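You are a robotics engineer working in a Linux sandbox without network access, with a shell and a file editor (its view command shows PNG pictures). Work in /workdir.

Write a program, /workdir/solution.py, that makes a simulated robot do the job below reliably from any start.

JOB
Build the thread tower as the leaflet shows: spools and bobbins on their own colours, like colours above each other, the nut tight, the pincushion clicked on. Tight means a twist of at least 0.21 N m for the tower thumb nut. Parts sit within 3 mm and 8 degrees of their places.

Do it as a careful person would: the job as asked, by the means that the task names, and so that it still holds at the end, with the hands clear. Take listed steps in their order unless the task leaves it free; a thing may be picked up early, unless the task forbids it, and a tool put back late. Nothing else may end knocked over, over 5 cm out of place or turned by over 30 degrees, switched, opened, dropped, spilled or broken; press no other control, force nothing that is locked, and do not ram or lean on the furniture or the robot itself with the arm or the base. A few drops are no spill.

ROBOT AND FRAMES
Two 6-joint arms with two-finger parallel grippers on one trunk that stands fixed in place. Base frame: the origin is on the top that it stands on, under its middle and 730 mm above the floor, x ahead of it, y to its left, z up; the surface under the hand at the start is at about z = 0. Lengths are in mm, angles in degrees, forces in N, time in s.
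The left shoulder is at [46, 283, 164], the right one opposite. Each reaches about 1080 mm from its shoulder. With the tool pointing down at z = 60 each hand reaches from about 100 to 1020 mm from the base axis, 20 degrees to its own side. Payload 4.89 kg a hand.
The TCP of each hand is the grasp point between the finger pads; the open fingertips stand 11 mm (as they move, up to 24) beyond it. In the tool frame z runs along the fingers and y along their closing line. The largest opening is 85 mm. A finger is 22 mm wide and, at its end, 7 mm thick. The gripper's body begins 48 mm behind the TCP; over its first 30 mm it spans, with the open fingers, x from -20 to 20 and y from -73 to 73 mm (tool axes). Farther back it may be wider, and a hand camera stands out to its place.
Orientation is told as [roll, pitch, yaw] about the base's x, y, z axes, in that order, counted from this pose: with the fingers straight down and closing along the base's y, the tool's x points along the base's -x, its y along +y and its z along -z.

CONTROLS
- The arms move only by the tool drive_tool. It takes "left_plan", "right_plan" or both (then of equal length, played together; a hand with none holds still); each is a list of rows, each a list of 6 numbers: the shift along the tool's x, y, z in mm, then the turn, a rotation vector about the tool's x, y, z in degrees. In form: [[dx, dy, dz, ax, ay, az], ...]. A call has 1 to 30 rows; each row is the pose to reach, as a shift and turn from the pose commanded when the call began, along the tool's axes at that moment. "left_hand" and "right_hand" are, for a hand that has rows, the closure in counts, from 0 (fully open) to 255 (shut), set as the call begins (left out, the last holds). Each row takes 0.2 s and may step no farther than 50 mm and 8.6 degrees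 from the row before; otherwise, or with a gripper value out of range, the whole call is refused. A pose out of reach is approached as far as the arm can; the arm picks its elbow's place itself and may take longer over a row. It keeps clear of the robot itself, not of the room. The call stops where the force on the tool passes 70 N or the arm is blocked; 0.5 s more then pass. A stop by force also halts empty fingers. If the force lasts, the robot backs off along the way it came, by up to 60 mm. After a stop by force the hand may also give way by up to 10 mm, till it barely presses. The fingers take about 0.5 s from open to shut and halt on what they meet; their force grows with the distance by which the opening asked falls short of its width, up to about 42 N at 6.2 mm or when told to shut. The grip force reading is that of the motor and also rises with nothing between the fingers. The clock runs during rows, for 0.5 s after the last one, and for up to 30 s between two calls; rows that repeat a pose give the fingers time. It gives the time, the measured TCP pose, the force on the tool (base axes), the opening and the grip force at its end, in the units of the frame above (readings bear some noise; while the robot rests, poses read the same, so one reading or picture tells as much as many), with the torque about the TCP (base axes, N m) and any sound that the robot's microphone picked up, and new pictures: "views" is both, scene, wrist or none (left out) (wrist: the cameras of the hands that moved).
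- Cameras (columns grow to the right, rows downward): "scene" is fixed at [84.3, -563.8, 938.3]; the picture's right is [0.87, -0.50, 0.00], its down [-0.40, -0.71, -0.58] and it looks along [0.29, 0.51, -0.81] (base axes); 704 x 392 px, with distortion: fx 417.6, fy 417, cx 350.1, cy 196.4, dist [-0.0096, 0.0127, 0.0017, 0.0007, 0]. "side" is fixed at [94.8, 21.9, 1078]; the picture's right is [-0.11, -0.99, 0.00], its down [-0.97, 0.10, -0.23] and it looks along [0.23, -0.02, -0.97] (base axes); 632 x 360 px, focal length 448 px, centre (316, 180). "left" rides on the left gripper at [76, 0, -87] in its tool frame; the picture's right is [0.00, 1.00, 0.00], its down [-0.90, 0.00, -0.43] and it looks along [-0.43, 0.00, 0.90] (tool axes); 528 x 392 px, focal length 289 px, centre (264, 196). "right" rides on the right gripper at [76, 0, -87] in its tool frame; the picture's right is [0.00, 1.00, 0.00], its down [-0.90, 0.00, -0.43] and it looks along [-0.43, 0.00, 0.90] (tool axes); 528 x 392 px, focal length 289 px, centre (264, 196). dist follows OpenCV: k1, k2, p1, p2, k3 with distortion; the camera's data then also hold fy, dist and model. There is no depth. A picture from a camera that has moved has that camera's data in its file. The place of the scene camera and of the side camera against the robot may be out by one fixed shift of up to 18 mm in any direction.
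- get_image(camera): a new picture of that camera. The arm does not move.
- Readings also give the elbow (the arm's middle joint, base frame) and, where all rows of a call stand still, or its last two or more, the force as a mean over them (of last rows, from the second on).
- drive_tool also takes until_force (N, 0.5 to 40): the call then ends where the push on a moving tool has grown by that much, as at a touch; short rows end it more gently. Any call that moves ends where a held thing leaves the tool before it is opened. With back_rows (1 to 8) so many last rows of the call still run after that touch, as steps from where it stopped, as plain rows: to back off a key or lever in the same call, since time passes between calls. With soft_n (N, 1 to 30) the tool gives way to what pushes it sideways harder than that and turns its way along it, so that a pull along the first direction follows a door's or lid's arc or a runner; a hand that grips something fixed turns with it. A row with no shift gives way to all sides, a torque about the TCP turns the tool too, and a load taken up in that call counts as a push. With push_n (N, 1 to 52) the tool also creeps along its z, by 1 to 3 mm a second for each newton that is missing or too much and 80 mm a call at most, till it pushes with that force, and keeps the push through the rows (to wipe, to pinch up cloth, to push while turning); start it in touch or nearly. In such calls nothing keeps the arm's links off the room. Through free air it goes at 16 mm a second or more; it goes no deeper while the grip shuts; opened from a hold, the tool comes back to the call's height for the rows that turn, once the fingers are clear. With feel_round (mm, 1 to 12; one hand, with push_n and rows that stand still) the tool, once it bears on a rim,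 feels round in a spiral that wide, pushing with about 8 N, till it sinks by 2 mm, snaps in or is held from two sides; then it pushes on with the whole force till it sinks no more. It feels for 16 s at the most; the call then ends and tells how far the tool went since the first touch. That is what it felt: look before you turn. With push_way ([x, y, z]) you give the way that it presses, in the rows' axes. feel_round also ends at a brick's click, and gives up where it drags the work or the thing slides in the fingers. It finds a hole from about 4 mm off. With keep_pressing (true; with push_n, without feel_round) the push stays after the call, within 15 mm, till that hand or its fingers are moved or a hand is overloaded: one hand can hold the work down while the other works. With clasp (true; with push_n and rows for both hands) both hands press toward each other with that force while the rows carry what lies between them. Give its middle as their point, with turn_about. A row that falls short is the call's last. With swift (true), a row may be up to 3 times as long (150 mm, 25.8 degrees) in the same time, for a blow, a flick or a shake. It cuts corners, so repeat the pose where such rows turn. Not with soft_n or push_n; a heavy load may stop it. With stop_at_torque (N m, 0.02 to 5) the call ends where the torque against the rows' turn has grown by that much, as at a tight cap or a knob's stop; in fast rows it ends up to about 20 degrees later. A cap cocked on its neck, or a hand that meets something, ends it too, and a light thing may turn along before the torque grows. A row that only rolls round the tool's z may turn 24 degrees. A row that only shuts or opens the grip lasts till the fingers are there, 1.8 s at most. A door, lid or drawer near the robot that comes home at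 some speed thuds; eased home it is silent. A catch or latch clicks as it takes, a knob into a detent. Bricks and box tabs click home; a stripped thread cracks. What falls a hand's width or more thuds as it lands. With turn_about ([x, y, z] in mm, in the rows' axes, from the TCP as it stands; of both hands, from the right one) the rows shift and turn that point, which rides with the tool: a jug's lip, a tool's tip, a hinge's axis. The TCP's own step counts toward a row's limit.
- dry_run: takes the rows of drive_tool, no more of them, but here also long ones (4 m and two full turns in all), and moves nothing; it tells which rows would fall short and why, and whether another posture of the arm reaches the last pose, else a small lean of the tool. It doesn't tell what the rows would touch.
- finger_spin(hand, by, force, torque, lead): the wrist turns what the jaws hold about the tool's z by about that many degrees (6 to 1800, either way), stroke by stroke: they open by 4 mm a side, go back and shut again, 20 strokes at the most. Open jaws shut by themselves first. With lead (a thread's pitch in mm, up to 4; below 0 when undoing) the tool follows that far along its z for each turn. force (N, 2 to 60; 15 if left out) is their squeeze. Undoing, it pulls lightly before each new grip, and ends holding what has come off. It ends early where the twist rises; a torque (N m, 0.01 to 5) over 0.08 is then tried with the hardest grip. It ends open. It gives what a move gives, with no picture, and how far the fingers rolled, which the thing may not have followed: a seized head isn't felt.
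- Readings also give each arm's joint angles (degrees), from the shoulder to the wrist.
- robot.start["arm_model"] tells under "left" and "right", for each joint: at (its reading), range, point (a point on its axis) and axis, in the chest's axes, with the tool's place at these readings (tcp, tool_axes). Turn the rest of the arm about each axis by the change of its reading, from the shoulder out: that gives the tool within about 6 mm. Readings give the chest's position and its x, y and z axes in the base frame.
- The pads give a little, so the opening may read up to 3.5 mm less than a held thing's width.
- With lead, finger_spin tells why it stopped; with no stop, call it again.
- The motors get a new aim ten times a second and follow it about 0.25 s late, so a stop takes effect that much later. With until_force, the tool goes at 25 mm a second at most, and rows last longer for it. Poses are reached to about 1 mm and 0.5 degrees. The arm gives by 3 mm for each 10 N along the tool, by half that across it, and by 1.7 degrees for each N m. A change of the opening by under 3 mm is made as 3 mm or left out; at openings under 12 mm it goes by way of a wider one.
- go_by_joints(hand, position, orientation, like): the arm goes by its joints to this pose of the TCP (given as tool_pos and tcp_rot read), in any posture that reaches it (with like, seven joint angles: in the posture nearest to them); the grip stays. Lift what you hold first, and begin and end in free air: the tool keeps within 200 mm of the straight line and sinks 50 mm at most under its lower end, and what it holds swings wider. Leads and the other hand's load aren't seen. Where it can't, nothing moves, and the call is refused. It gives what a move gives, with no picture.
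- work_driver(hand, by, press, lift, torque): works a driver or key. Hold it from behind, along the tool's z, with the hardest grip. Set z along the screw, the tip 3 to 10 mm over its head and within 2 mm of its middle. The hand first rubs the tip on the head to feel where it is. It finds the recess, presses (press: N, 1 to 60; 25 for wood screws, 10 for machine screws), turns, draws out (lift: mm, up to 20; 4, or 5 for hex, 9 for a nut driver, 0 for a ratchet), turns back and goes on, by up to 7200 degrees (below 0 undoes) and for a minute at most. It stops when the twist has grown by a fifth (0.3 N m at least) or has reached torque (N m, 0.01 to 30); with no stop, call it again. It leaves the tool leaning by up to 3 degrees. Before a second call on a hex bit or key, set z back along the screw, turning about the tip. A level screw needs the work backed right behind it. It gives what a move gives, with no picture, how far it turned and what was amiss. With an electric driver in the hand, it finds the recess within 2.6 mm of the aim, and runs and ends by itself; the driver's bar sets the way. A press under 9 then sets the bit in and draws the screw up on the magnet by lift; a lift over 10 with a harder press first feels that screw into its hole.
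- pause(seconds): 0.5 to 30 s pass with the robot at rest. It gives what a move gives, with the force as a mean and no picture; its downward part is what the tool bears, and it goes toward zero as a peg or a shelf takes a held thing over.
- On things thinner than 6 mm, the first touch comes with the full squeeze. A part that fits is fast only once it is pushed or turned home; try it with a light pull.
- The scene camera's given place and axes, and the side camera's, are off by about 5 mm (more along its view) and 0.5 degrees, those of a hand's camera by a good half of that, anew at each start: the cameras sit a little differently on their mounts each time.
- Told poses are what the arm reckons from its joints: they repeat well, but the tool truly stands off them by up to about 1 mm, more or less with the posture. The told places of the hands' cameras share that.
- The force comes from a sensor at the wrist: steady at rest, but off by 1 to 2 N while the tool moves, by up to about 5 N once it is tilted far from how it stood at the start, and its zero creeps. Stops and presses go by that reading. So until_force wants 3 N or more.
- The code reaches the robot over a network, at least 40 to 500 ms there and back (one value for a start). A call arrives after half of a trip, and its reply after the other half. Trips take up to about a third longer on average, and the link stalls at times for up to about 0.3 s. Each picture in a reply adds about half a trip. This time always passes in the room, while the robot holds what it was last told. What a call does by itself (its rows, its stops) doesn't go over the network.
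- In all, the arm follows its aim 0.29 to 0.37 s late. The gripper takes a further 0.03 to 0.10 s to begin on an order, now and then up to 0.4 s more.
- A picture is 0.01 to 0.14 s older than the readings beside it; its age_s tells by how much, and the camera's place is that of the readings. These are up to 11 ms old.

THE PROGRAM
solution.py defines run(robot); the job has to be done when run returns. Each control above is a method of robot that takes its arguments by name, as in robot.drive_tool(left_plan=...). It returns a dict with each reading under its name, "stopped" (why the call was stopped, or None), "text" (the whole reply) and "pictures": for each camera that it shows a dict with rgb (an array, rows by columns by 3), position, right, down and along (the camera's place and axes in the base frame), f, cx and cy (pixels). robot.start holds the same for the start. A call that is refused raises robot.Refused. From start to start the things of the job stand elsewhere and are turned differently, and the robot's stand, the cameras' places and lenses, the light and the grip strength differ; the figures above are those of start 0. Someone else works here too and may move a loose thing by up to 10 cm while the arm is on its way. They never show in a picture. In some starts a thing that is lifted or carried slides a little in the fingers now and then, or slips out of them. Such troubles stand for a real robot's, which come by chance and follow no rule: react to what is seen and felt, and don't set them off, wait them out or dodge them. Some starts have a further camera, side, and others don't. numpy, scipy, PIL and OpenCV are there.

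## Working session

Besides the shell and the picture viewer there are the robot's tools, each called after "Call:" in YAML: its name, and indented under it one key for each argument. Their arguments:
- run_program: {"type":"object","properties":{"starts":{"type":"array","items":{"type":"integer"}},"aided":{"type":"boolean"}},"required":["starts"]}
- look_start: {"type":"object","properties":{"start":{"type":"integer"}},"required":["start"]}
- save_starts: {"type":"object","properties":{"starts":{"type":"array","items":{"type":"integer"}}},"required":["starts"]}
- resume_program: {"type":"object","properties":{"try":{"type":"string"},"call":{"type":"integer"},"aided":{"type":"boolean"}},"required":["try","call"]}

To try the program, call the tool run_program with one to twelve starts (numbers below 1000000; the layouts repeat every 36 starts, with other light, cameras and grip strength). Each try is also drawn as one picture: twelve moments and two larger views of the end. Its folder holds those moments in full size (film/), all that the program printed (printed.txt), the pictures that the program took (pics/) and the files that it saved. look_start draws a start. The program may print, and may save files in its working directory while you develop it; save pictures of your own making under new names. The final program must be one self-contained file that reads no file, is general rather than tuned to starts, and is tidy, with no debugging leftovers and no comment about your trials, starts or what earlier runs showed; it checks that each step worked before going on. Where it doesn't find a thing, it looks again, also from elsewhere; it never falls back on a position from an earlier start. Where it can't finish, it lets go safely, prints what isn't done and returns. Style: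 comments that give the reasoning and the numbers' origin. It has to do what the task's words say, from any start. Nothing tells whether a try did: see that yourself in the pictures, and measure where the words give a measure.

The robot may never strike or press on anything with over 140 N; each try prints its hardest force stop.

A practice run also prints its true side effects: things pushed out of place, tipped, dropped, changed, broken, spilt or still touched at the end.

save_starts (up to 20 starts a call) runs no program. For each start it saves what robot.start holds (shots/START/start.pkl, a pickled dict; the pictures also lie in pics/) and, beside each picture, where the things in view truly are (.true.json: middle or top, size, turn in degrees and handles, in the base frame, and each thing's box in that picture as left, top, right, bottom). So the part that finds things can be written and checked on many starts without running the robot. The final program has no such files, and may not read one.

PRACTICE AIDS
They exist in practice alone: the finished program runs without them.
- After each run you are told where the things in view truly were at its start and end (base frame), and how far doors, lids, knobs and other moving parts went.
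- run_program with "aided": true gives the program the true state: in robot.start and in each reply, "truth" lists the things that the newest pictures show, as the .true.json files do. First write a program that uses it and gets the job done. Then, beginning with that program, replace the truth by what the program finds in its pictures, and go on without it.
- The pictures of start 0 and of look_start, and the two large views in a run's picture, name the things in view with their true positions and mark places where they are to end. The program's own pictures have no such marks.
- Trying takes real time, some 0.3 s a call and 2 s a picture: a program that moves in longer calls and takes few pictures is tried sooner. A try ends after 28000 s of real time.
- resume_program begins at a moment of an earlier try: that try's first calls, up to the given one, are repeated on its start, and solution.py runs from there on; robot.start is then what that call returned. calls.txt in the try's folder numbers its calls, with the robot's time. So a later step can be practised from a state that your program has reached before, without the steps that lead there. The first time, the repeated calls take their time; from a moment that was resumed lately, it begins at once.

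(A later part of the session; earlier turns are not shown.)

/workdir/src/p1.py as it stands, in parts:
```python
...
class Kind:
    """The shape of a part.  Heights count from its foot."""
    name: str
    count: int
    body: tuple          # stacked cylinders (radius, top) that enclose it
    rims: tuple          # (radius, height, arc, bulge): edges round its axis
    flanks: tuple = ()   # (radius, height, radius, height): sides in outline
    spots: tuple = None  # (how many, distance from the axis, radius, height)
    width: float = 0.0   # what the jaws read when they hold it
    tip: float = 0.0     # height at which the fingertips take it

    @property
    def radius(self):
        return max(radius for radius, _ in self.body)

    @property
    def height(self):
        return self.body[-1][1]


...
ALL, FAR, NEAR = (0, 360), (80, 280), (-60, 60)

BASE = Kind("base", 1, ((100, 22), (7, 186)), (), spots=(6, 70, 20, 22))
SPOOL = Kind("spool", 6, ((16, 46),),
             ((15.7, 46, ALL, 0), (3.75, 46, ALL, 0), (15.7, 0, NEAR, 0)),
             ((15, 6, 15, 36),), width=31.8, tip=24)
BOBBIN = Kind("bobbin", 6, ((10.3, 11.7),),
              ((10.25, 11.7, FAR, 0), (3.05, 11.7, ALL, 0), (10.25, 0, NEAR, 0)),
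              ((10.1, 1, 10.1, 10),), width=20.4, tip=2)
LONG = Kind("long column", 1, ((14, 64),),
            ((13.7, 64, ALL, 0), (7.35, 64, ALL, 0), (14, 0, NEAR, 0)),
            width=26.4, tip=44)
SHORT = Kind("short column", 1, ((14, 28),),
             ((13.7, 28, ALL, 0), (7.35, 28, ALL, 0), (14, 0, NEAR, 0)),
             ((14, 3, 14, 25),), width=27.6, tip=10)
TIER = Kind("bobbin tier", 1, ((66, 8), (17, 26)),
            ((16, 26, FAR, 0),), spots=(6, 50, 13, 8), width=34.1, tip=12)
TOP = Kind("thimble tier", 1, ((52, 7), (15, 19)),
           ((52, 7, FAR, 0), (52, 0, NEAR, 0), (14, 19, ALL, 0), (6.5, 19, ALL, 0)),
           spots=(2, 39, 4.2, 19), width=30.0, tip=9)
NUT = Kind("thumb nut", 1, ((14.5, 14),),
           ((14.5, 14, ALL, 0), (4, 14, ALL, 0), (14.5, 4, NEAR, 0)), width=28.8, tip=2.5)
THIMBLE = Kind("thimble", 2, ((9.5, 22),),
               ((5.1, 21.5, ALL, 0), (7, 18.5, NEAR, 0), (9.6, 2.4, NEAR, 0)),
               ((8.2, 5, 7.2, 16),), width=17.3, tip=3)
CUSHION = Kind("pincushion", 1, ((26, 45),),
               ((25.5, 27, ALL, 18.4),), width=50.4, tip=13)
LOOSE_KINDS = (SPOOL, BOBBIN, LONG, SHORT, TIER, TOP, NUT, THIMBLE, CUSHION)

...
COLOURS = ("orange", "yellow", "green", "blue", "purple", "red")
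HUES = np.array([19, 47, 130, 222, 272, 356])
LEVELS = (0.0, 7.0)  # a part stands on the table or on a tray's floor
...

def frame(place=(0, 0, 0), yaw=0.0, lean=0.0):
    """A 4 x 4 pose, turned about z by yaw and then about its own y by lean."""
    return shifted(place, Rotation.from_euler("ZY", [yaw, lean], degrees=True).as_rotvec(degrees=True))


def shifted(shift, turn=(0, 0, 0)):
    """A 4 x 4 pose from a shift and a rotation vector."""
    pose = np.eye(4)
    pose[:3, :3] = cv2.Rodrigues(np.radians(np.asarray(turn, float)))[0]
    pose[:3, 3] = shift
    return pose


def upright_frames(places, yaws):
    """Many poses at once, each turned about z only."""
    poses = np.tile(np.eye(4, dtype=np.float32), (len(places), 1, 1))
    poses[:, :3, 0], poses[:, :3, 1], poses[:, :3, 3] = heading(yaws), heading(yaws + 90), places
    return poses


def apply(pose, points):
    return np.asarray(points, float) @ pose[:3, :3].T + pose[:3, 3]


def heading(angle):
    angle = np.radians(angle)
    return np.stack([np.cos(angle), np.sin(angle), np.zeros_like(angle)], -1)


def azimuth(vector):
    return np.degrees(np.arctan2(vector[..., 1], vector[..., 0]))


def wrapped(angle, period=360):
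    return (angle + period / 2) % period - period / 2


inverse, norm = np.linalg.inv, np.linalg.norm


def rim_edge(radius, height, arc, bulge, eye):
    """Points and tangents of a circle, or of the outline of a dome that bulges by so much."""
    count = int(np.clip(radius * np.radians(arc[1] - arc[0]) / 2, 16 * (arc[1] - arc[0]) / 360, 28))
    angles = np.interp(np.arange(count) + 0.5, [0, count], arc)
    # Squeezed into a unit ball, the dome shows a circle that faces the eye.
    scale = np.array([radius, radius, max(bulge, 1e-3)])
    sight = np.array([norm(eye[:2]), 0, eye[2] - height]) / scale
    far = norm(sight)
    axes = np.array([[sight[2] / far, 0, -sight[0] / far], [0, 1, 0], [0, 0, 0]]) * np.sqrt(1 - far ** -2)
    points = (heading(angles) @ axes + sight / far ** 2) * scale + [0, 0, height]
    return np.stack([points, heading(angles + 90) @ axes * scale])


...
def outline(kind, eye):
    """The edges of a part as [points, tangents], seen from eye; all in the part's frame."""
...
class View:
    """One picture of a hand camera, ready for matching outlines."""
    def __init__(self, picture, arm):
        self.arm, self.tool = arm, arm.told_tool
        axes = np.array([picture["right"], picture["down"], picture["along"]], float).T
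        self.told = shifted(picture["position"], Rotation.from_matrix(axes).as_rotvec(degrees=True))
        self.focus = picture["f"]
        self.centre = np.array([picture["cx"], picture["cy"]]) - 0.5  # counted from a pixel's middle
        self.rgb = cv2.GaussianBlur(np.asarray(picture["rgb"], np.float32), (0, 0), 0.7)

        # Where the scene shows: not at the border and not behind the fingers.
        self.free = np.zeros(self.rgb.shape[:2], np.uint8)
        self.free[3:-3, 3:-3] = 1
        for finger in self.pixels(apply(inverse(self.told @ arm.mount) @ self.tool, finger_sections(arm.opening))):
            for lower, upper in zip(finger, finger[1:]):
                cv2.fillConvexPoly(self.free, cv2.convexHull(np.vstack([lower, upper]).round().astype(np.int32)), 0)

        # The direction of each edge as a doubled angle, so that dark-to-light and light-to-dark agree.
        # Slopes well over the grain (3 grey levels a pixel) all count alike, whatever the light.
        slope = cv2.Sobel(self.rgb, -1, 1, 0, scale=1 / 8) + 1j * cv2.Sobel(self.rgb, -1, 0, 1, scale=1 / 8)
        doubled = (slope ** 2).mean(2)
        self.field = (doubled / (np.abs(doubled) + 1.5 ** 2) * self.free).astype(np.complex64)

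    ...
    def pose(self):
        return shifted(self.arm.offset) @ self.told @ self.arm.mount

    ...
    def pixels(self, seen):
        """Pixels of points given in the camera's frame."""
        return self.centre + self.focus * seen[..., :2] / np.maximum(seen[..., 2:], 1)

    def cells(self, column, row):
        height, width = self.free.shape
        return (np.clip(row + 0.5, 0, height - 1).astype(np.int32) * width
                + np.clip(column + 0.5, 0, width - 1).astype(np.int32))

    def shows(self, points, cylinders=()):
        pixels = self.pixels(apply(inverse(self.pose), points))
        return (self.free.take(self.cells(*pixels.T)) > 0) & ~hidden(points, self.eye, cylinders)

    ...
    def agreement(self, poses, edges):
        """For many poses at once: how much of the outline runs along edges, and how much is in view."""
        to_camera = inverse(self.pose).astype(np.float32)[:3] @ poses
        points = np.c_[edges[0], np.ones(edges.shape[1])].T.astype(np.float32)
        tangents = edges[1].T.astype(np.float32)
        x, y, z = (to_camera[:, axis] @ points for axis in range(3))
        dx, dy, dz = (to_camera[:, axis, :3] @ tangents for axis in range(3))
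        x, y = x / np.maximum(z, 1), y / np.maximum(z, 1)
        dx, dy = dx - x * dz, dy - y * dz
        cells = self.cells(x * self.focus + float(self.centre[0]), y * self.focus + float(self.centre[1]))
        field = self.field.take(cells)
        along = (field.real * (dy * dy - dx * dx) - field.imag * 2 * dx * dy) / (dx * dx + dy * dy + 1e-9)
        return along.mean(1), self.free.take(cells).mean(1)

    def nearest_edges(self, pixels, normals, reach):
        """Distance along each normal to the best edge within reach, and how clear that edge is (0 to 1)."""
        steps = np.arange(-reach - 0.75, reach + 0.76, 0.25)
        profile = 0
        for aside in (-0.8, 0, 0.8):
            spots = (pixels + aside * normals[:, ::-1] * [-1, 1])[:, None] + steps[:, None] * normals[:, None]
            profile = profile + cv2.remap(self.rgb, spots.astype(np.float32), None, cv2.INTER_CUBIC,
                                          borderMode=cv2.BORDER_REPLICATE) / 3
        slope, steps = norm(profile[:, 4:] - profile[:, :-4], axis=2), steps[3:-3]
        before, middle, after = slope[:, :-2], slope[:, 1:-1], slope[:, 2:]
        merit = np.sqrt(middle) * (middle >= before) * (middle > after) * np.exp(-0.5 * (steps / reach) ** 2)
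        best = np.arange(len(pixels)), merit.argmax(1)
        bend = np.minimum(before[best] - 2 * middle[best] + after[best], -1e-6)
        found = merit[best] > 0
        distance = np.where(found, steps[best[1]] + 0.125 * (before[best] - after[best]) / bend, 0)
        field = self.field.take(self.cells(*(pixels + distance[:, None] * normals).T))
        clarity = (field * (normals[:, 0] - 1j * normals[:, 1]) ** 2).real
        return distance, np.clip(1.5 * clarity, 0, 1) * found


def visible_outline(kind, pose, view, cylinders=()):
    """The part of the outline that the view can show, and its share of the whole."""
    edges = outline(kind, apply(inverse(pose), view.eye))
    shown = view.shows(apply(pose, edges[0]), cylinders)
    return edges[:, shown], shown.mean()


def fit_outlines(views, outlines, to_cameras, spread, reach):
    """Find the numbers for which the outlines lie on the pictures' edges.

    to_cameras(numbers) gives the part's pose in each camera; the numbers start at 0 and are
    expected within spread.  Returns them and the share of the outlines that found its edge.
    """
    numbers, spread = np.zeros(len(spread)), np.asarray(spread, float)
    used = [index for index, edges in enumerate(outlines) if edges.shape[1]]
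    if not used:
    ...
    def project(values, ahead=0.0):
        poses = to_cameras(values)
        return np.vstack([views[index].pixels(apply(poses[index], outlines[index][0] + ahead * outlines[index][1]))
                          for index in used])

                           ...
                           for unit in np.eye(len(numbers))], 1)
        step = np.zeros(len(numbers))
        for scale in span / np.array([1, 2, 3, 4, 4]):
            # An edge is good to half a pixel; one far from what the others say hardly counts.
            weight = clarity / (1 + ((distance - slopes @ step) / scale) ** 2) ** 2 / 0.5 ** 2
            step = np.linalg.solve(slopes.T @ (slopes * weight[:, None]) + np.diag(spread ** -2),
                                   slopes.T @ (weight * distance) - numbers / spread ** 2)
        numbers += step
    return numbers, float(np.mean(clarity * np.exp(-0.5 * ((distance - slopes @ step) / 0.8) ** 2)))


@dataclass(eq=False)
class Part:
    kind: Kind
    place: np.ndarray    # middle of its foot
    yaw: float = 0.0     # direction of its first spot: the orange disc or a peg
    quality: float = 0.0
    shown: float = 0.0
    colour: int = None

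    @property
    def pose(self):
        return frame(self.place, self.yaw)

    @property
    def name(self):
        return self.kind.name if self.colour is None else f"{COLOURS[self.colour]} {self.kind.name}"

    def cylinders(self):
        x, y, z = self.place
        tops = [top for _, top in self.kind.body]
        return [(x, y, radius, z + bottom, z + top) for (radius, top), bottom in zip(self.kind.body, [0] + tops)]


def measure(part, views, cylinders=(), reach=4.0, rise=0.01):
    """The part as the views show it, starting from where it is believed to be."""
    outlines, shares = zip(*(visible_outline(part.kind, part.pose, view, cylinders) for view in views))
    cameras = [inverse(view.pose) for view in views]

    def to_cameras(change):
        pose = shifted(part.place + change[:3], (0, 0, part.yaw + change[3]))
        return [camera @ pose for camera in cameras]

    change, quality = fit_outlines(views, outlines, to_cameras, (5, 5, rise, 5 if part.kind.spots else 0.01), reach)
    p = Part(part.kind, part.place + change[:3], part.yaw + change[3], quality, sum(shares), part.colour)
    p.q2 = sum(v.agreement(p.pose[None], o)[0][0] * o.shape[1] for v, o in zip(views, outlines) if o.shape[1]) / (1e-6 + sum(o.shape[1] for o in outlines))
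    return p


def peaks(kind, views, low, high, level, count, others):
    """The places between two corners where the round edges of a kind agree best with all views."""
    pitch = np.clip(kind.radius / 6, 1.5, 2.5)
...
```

```bash
cd /workdir && cp src/p1.py dev/p1_old.py && python3 - <<'E'
s=open('src/p1.py').read()
a=s.index('def frame('); b=s.index('def shifted(')
s=s[:a]+'''UP = np.array([0.0, 0.0, 1.0])
inverse, norm = np.linalg.inv, np.linalg.norm


def frame(place=(0, 0, 0), yaw=0.0, lean=0.0):
    """One or many 4 x 4 frames, turned about z by yaw and then about their own y by lean."""
    cos, sin = (function(np.radians(lean))[..., None] for function in (np.cos, np.sin))
    result = np.tile(np.eye(4), np.shape(place)[:-1] + (1, 1))
    result[..., :3, 0] = cos * heading(yaw) - sin * UP
    result[..., :3, 1] = heading(yaw + 90)
    result[..., :3, 2] = sin * heading(yaw) + cos * UP
    result[..., :3, 3] = place
    return result


'''+s[b:]
a=s.index('def upright_frames('); b=s.index('def apply(')
s=s[:a]+s[b:]
s=s.replace('''

inverse, norm = np.linalg.inv, np.linalg.norm


def rim_edge''','''

def rim_edge''')
s=s.replace('''    return np.asarray(points, float) @ pose[:3, :3].T + pose[:3, 3]''','''    """Points carried by one frame, or by each of many."""
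    shift = pose[..., None, :3, 3] if np.ndim(points) > 1 else pose[..., :3, 3]
    return np.asarray(points, float) @ np.swapaxes(pose[..., :3, :3], -1, -2) + shift''')
s=s.replace('upright_frames(','frame(')
s=s.replace("to_camera = inverse(self.pose).astype(np.float32)[:3] @ poses","to_camera = (inverse(self.pose)[:3] @ poses).astype(np.float32)")
s=s.replace("(3 grey levels a pixel)","(1.5 grey levels a pixel)")
a=s.index('def visible_outline('); b=s.index('def fit_outlines(')
s=s[:a]+s[b:]
s=s.replace('''    return numbers, float(np.mean(clarity * np.exp(-0.5 * ((distance - slopes @ step) / 0.8) ** 2)))''','''    # Clutter offers a near edge to many points, but only the real thing has them all run the right way.
    met = clarity * np.exp(-0.5 * ((distance - slopes @ step) / 0.8) ** 2)
    along = np.hstack([views[index].across(*piece) for index, *piece
                       in zip(used, np.split(project(numbers), ends), np.split(normals, ends))])
    return numbers, float(np.mean(met + along) / 2)''')
s=s.replace('''        field = self.field.take(self.cells(*(pixels + distance[:, None] * normals).T))
        clarity = (field * (normals[:, 0] - 1j * normals[:, 1]) ** 2).real
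        return distance, np.clip(1.5 * clarity, 0, 1) * found''','''        return distance, np.clip(1.5 * self.across(pixels + distance[:, None] * normals, normals), 0, 1) * found

    def across(self, pixels, normals):
        """1 where a clear edge crosses the normal squarely, -1 where it runs along it."""
        return (self.field.take(self.cells(*pixels.T)) * (normals[:, 0] - 1j * normals[:, 1]) ** 2).real''')
a=s.index('@dataclass(eq=False)\nclass Part')
s=s[:a]+'''@dataclass(eq=False)
class Part:
    kind: Kind
    pose: np.ndarray      # frame at the middle of its foot; x points to the orange disc or to a peg
    colour: int = None
    quality: float = 0.0  # how well its outline matched
    shown: float = 0.0    # how many whole views of it that rests on

    @property
    def place(self):
        return self.pose[:3, 3]

    @property
    def yaw(self):
        return azimuth(self.pose[:3, 0])

    @property
    def name(self):
        return self.kind.name if self.colour is None else f"{COLOURS[self.colour]} {self.kind.name}"

    def spot(self, index, height):
        count, distance, _, _ = self.kind.spots
        return apply(self.pose, distance * heading(360 / count * index) + height * UP)

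    def cylinders(self):
        """Upright cylinders (x, y, radius, bottom, top) that enclose the part and its pegs."""
        x, y, z = self.place
        tops = [top for _, top in self.kind.body]
        result = [(x, y, radius, z + bottom, z + top) for (radius, top), bottom in zip(self.kind.body, [0] + tops)]
        if self.kind.spots:
            radius, top = self.kind.pegs
            result += [(*self.spot(index, 0)[:2], radius, z + tops[0], z + top) for index in range(self.kind.spots[0])]
        return result


def cylinders_of(parts, but=None):
    return [cylinder for part in parts if part is not but for cylinder in part.cylinders()]


def visible_outline(group, view, others):
    """What the view can show of some parts' outlines, in the first part's frame, and its share of the whole."""
    pieces, whole = [], 0
    for part in group:
        edges = outline(part.kind, apply(inverse(part.pose), view.eye))
        whole += edges.shape[1]
        points, tangents = edges[:, view.shows(apply(part.pose, edges[0]), cylinders_of(others, part))]
        to_first = inverse(group[0].pose) @ part.pose
        pieces.append(np.stack([apply(to_first, points), tangents @ to_first[:3, :3].T]))
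    edges = np.concatenate(pieces, 1)
    return edges, edges.shape[1] / whole


def measure(part, views, others=(), riders=(), axes=None, spread=(5, 5, 0, 0, 0, 5), reach=4.0):
    """The part as the views show it, starting from where it is believed to be.

    It may shift along and turn about the given axes (else its own) by about spread.
    Riders move with it and lend their outlines; others may hide some of it.
    """
    outlines, shares = zip(*(visible_outline([part, *riders], view, others) for view in views))
    axes = frame(part.place) if axes is None else axes
    cameras, inner = [inverse(view.pose) @ axes for view in views], inverse(axes) @ part.pose
    spread = np.array(spread, float) * [1, 1, 1, 1, 1, bool(part.kind.spots)]  # a round part shows no turn
    freedoms = np.eye(6)[spread > 0]

    def moved(numbers):
        return shifted(*(numbers @ freedoms).reshape(2, 3)) @ inner

    numbers, quality = fit_outlines(views, outlines, lambda numbers: cameras @ moved(numbers), spread[spread > 0], reach)
    return Part(part.kind, axes @ moved(numbers), part.colour, quality, sum(shares))


def score(views, poses, edges):
    """Agreement of an outline with the views, for many poses; poses(view) gives them.  Little seen, little score."""
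    total, shown = sum(np.array(view.agreement(poses(view), edges)) for view in views)
    return (total / (shown + 0.5)).astype(np.float32)


def grid(area, pitch, height):
    """Points at one height that cover an area (low corner, high corner)."""
    xs, ys = (np.arange(low, high + pitch, pitch) for low, high in zip(*area))
    return np.stack(np.broadcast_arrays(xs[:, None], ys, height), -1).astype(float)


def peaks(kind, views, area, level, count, others):
    """The free places in an area where the round edges of a kind agree best with all views."""
    points = grid(area, np.clip(kind.radius / 6, 1.5, 2.5), level)
    places = points.reshape(-1, 3)
    edges = outline(kind, np.array([140.0, 0, 300]))  # from the camera's usual slant, 25 degrees
    scores = score(views, lambda view: frame(places, azimuth(view.eye - places)), edges)
    scores[scores < cv2.dilate(scores.reshape(points.shape[:2]), np.ones((7, 7))).ravel()] = 0
    for other in others:
        scores[norm((places - other.place)[:, :2], axis=1) < 0.8 * (kind.radius + other.kind.radius)] = 0
    best = np.argsort(-scores)[:count]
    return places[best[scores[best] > 0.15]]


def candidates(kind, views, area, others=(), levels=LEVELS):
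    """Likely upright parts of a kind in an area, the best first."""
    poses = []
    for level in levels:
        if not kind.spots:
            poses += list(frame(peaks(kind, views, area, level, kind.count + 3, others)))
            continue
        # Find one colour disc, or else the rims, and then try every turn about that place.
        count, distance, radius, height = kind.spots
        rims, distance = (((radius, height, ALL, 0),), distance) if count == 6 else (kind.rims, 0)
        seeds = peaks(Kind("seed", 1, (rims[0][:2],), rims), views, area, level, 2 * count, others)
        if len(seeds):
            yaws = np.tile(np.arange(0.0, 360, 2), len(seeds))
            tries = frame(np.repeat(seeds, 180, 0) - distance * heading(yaws), yaws)
            poses.append(tries[score(views, lambda view: tries, outline(kind, 300 * UP)).argmax()])
    return sorted((measure(Part(kind, pose), views, others) for pose in poses), key=lambda part: -part.quality)


def hue_of(colours):
    """Hue and saturation of some pixels.  Glare washes colours out, so the purest half decides."""
    if len(colours) < 4:
        return 0.0, 0.0
    hue, saturation, _ = cv2.cvtColor(colours[None] / 255, cv2.COLOR_RGB2HSV)[0].T
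    hue = hue[saturation >= np.median(saturation)]
    return float(hue[np.abs(wrapped(hue[:, None] - hue)).sum(1).argmin()]), float(np.median(saturation))


def tint(part, views, others=()):
    """Hue and saturation of a spool's thread, or of another part's top."""
    colours = [np.zeros((0, 3), np.float32)]
    for view in views:
        eye = apply(inverse(part.pose), view.eye)
        if part.kind is not SPOOL:
            points = 0.6 * part.kind.radius * heading(np.arange(0, 360, 20)) + (part.kind.height - 1) * UP
        elif norm(eye[:2]) > 0.25 * eye[2]:
            points = np.vstack([15 * heading(azimuth(eye) + np.arange(-40, 41, 16)) + z * UP for z in (12, 20, 28)])
        else:
            continue  # from straight above only the wood shows
        colours.append(view.colours(apply(part.pose, points), cylinders_of(others, part)))
    return hue_of(np.vstack(colours))


def turn_to_orange(part, views, others=()):
    """Turn the frame of the base or the tier by sixths, so that its x points to the orange disc."""
    _, _, radius, height = part.kind.spots
    ring = 0.87 * radius * heading(np.arange(0, 360, 15))
    hues, purity = np.transpose([
        hue_of(np.vstack([view.colours(part.spot(index, height) + ring, cylinders_of(others, part)) for view in views]))
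        for index in range(6)])
    misfits = [np.abs(wrapped(hues - np.roll(HUES, turn))) @ purity for turn in range(6)]
    part.pose = part.pose @ frame(yaw=60.0 * np.argmin(misfits))


def recognised(part, views, others=()):
    """Whether a measured part is really there.

    Real parts match by 0.75 and more, clutter by under 0.6.  The grey, mirroring thimble
    matches less well, but nothing else of its shape is without colour.
    """
    if part.kind is THIMBLE:
        return part.quality > 0.5 and tint(part, views, others)[1] < 0.33
    return part.quality > 0.65


def find_parts(kinds, views, area, others):
    """All upright parts of these kinds in an area.  Big ones come first and claim their places."""
    found = []
    for kind in kinds:
        for part in candidates(kind, views, area, others + found):
            apart = all(norm((part.place - other.place)[:2]) > 0.8 * (kind.radius + other.kind.radius)
                        for other in others + found)
            if apart and part.shown > 1.2 and recognised(part, views, others + found):
                if kind is TIER:
                    turn_to_orange(part, views)
                found.append(part)
    return found


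def find_tray(views, area):
    """The corners of a tray's floor: the largest grey patch in the area, seen from above."""
    points = grid(area, 2.0, LEVELS[1])
    places = points.reshape(-1, 3)
    votes = np.zeros(len(places))
    for view in views:
        red, green, blue = view.colours(places).T + 1
        # Wood and mat hold far more green than blue; paper is brighter and the robot darker than the tray.
        grey = (np.maximum(red, green) < 1.25 * blue) & (red > 0.6 * blue) & (np.abs(green / view.rgb.mean() - 0.9) < 0.45)
        votes[view.shows(places)] += grey - 0.49
    patches = cv2.morphologyEx((votes > 0).astype(np.uint8).reshape(points.shape[:2]), cv2.MORPH_OPEN, np.ones((4, 4)))
    contours = cv2.findContours(patches, cv2.RETR_EXTERNAL, cv2.CHAIN_APPROX_SIMPLE)[0]
    middle = points.shape[1] / 2, points.shape[0] / 2
    contours = [contour for contour in contours if cv2.pointPolygonTest(cv2.convexHull(contour), middle, False) > 0]
    if not contours:
        return None
    return points[0, 0, :2] + 2.0 * (cv2.boxPoints(cv2.minAreaRect(max(contours, key=cv2.contourArea)))[:, ::-1] - 1)


def calibrate(arm, views, base):
    """Find how the camera really sits on the hand: so that all views agree on the base's six discs.

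    The mount is told to about 3 mm (more along the view) and 0.3 degrees; each posture
    adds a few tenths of a mm of its own.  Returns the base as this arm sees it.
    """
    outlines = [visible_outline([base], view, ())[0] for view in views]
    cameras = np.array([view.pose for view in views])

    def moved(numbers, posture=0):
        return frame(base.place + [*numbers[6:8], 0] + posture, base.yaw + numbers[8])

    def to_cameras(numbers):
        return inverse(cameras @ shifted(numbers[:3], numbers[3:6])) @ moved(numbers, numbers[9:].reshape(-1, 3))

    spread = [3, 3, 5, 0.3, 0.3, 0.3, 10, 10, 5] + [0.25] * 3 * len(views)
    numbers, quality = fit_outlines(views, outlines, to_cameras, spread, 9.0)
    if quality > 0.7:
        arm.mount = arm.mount @ shifted(numbers[:3], numbers[3:6])
    return Part(BASE, moved(numbers), quality=quality)
'''
s=s.replace('''    width: float = 0.0 ''','''    pegs: tuple = None   # (radius, top) of the peg on each spot
    width: float = 0.0 ''')
s=s.replace("((100, 22), (7, 186)), (), spots=(6, 70, 20, 22))","((100, 22), (7, 154), (4, 186)), (), spots=(6, 70, 20, 22), pegs=(3, 55))")
s=s.replace("spots=(6, 50, 13, 8), width=34.1, tip=12","spots=(6, 50, 13, 8), pegs=(2.4, 23), width=34.1, tip=10.5").replace("spots=(2, 39, 4.2, 19), width=30.0, tip=9","spots=(2, 39, 4.2, 19), pegs=(4.5, 19), width=30.0, tip=9")
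s=s.replace("LOOSE_KINDS = (SPOOL, BOBBIN, LONG, SHORT, TIER, TOP, NUT, THIMBLE, CUSHION)","LOOSE_KINDS = (TIER, TOP, SPOOL, LONG, SHORT, NUT, BOBBIN, CUSHION, THIMBLE)")
open('src/p1.py','w').write(s)
E
cat > dev/t1.py <<'E'
import sys,pickle,time
sys.path.insert(0,'/workdir/src')
from p1 import *
np.set_printoptions(precision=2,suppress=True,linewidth=200)
class FA:
    def __init__(s,h): s.h=h; s.mount=np.eye(4); s.offset=np.zeros(3)
    def view(s,l):
        r=l['read']; s.opening=r[s.h+'_gripper_width']
        s.told_tool=shifted(r[s.h+'_tool_pos'],Rotation.from_euler('xyz',r[s.h+'_tcp_rot'],degrees=True).as_rotvec(degrees=True))@np.diag([-1.,1,-1,1])
        return View(l['pic'],s)
def load(k):
    L=pickle.load(open(f'/workdir/runs/010_start{k}/log.pkl','rb')); out={}
    for h,o in(('left',0),('right',9)):
        a=FA(h)
        v=a.view(L[o]); b=candidates(BASE,[v],((100,-250),(520,250)),(),(0,))[0]
        V=[a.view(l) for l in L[o:o+4]]
        b2=calibrate(a,V,b); turn_to_orange(b2,V); b2.q0=b.quality
        out[h]=(a,b2,[a.view(l) for l in L[o:o+9]])
    T={(t['name'],tuple(t['centre'])):t for l in L for t in l['read']['truth']}
    return out,list(T.values())
E
cat > dev/t2.py <<'E'
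from t1 import *
for k in (1,3,5,10,11,12,14,16):
    o,T=load(k)
    for h,s in(('left',1),('right',-1)):
        a,b,V=o[h]; V=V[4:8]; t=time.time()
        y=b.place[1]+s*280; area=((100,y-220),(600,y+220))
        S=find_parts(LOOSE_KINDS,V,area,[b]); c=find_tray(V,area)
        print(k,h[0],round(b.q0,2),round(b.quality,2),round(b.yaw),''.join(str(sum(p.kind is kk for p in S)) for kk in LOOSE_KINDS),[sorted(round(tint(p,V,S)[0]) for p in S if p.kind is kk) for kk in(SPOOL,BOBBIN)],[(round(p.quality,2),round(tint(p,V,S)[1],2)) for p in S if p.kind is THIMBLE],c.min(0).round(),c.max(0).round(),norm(np.diff(c,axis=0),axis=1)[:2].round(),round(time.time()-t,1))
E
cd dev && python3 t2.py
```

```text
1 l 0.86 0.91 86 006110601 [[19, 45, 116, 222, 268, 357], [19, 49, 122, 224, 269, 358]] [(0.68, 0.08)] [212. 100.] [448. 358.] [258. 236.] 4.9
1 r 0.77 0.91 86 110001011 [[], []] [(0.65, 0.14)] [ 212. -460.] [ 488. -182.] [278. 276.] 4.7
3 l 0.8 0.92 -95 006110601 [[18, 45, 113, 223, 268, 357], [17, 45, 123, 224, 268, 357]] [(0.67, 0.1)] [162. 150.] [400. 408.] [258. 238.] 4.7
3 r 0.95 0.94 -95 110001011 [[], []] [(0.76, 0.05)] [ 160. -412.] [ 440. -132.] [280. 280.] 4.6
5 l 0.88 0.9 -92 006110601 [[19, 48, 119, 222, 264, 357], [17, 48, 125, 225, 267, 358]] [(0.58, 0.11)] [212. 200.] [450. 458.] [258. 238.] 4.7
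5 r 0.92 0.93 -92 110001011 [[], []] [(0.64, 0.1)] [ 210. -358.] [488. -78.] [280. 278.] 4.5
10 l 0.92 0.93 -85 006110601 [[17, 44, 112, 222, 272, 359], [15, 45, 119, 224, 273, 359]] [(0.59, 0.23)] [212. 102.] [450. 360.] [258. 238.] 4.7
10 r 0.77 0.89 -85 110001011 [[], []] [(0.64, 0.12)] [ 212. -459.] [ 490. -179.] [280. 278.] 4.8
11 l 0.82 0.91 81 006110601 [[18, 49, 135, 224, 261, 355], [18, 48, 134, 224, 260, 353]] [(0.72, 0.05)] [146. 164.] [386. 424.] [260. 240.] 4.7
11 r 0.76 0.94 81 110001011 [[], []] [(0.65, 0.09)] [ 162. -410.] [ 444. -129.] [280. 280.] 4.7
12 l 0.93 0.91 3 006110601 [[19, 46, 115, 223, 267, 357], [15, 47, 124, 223, 266, 357]] [(0.69, 0.08)] [212.  51.] [450. 309.] [258. 238.] 4.9
12 r 0.95 0.94 3 110001011 [[], []] [(0.66, 0.16)] [ 212. -511.] [ 490. -233.] [278. 278.] 4.7
14 l 0.93 0.93 176 006110601 [[19, 49, 128, 222, 265, 357], [18, 48, 127, 224, 264, 357]] [(0.63, 0.14)] [210. 101.] [450. 359.] [258. 240.] 4.6
14 r 0.86 0.93 176 110001011 [[], []] [(0.75, 0.08)] [ 201. -453.] [ 487. -166.] [279. 280.] 4.6
16 l 0.71 0.91 -90 006110601 [[19, 49, 135, 223, 257, 355], [19, 52, 135, 223, 255, 354]] [(0.63, 0.06)] [210.  99.] [450. 359.] [260. 240.] 4.6
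16 r 0.96 0.94 -90 110001011 [[], []] [(0.63, 0.07)] [ 210. -462.] [ 490. -182.] [280. 280.] 4.6
```

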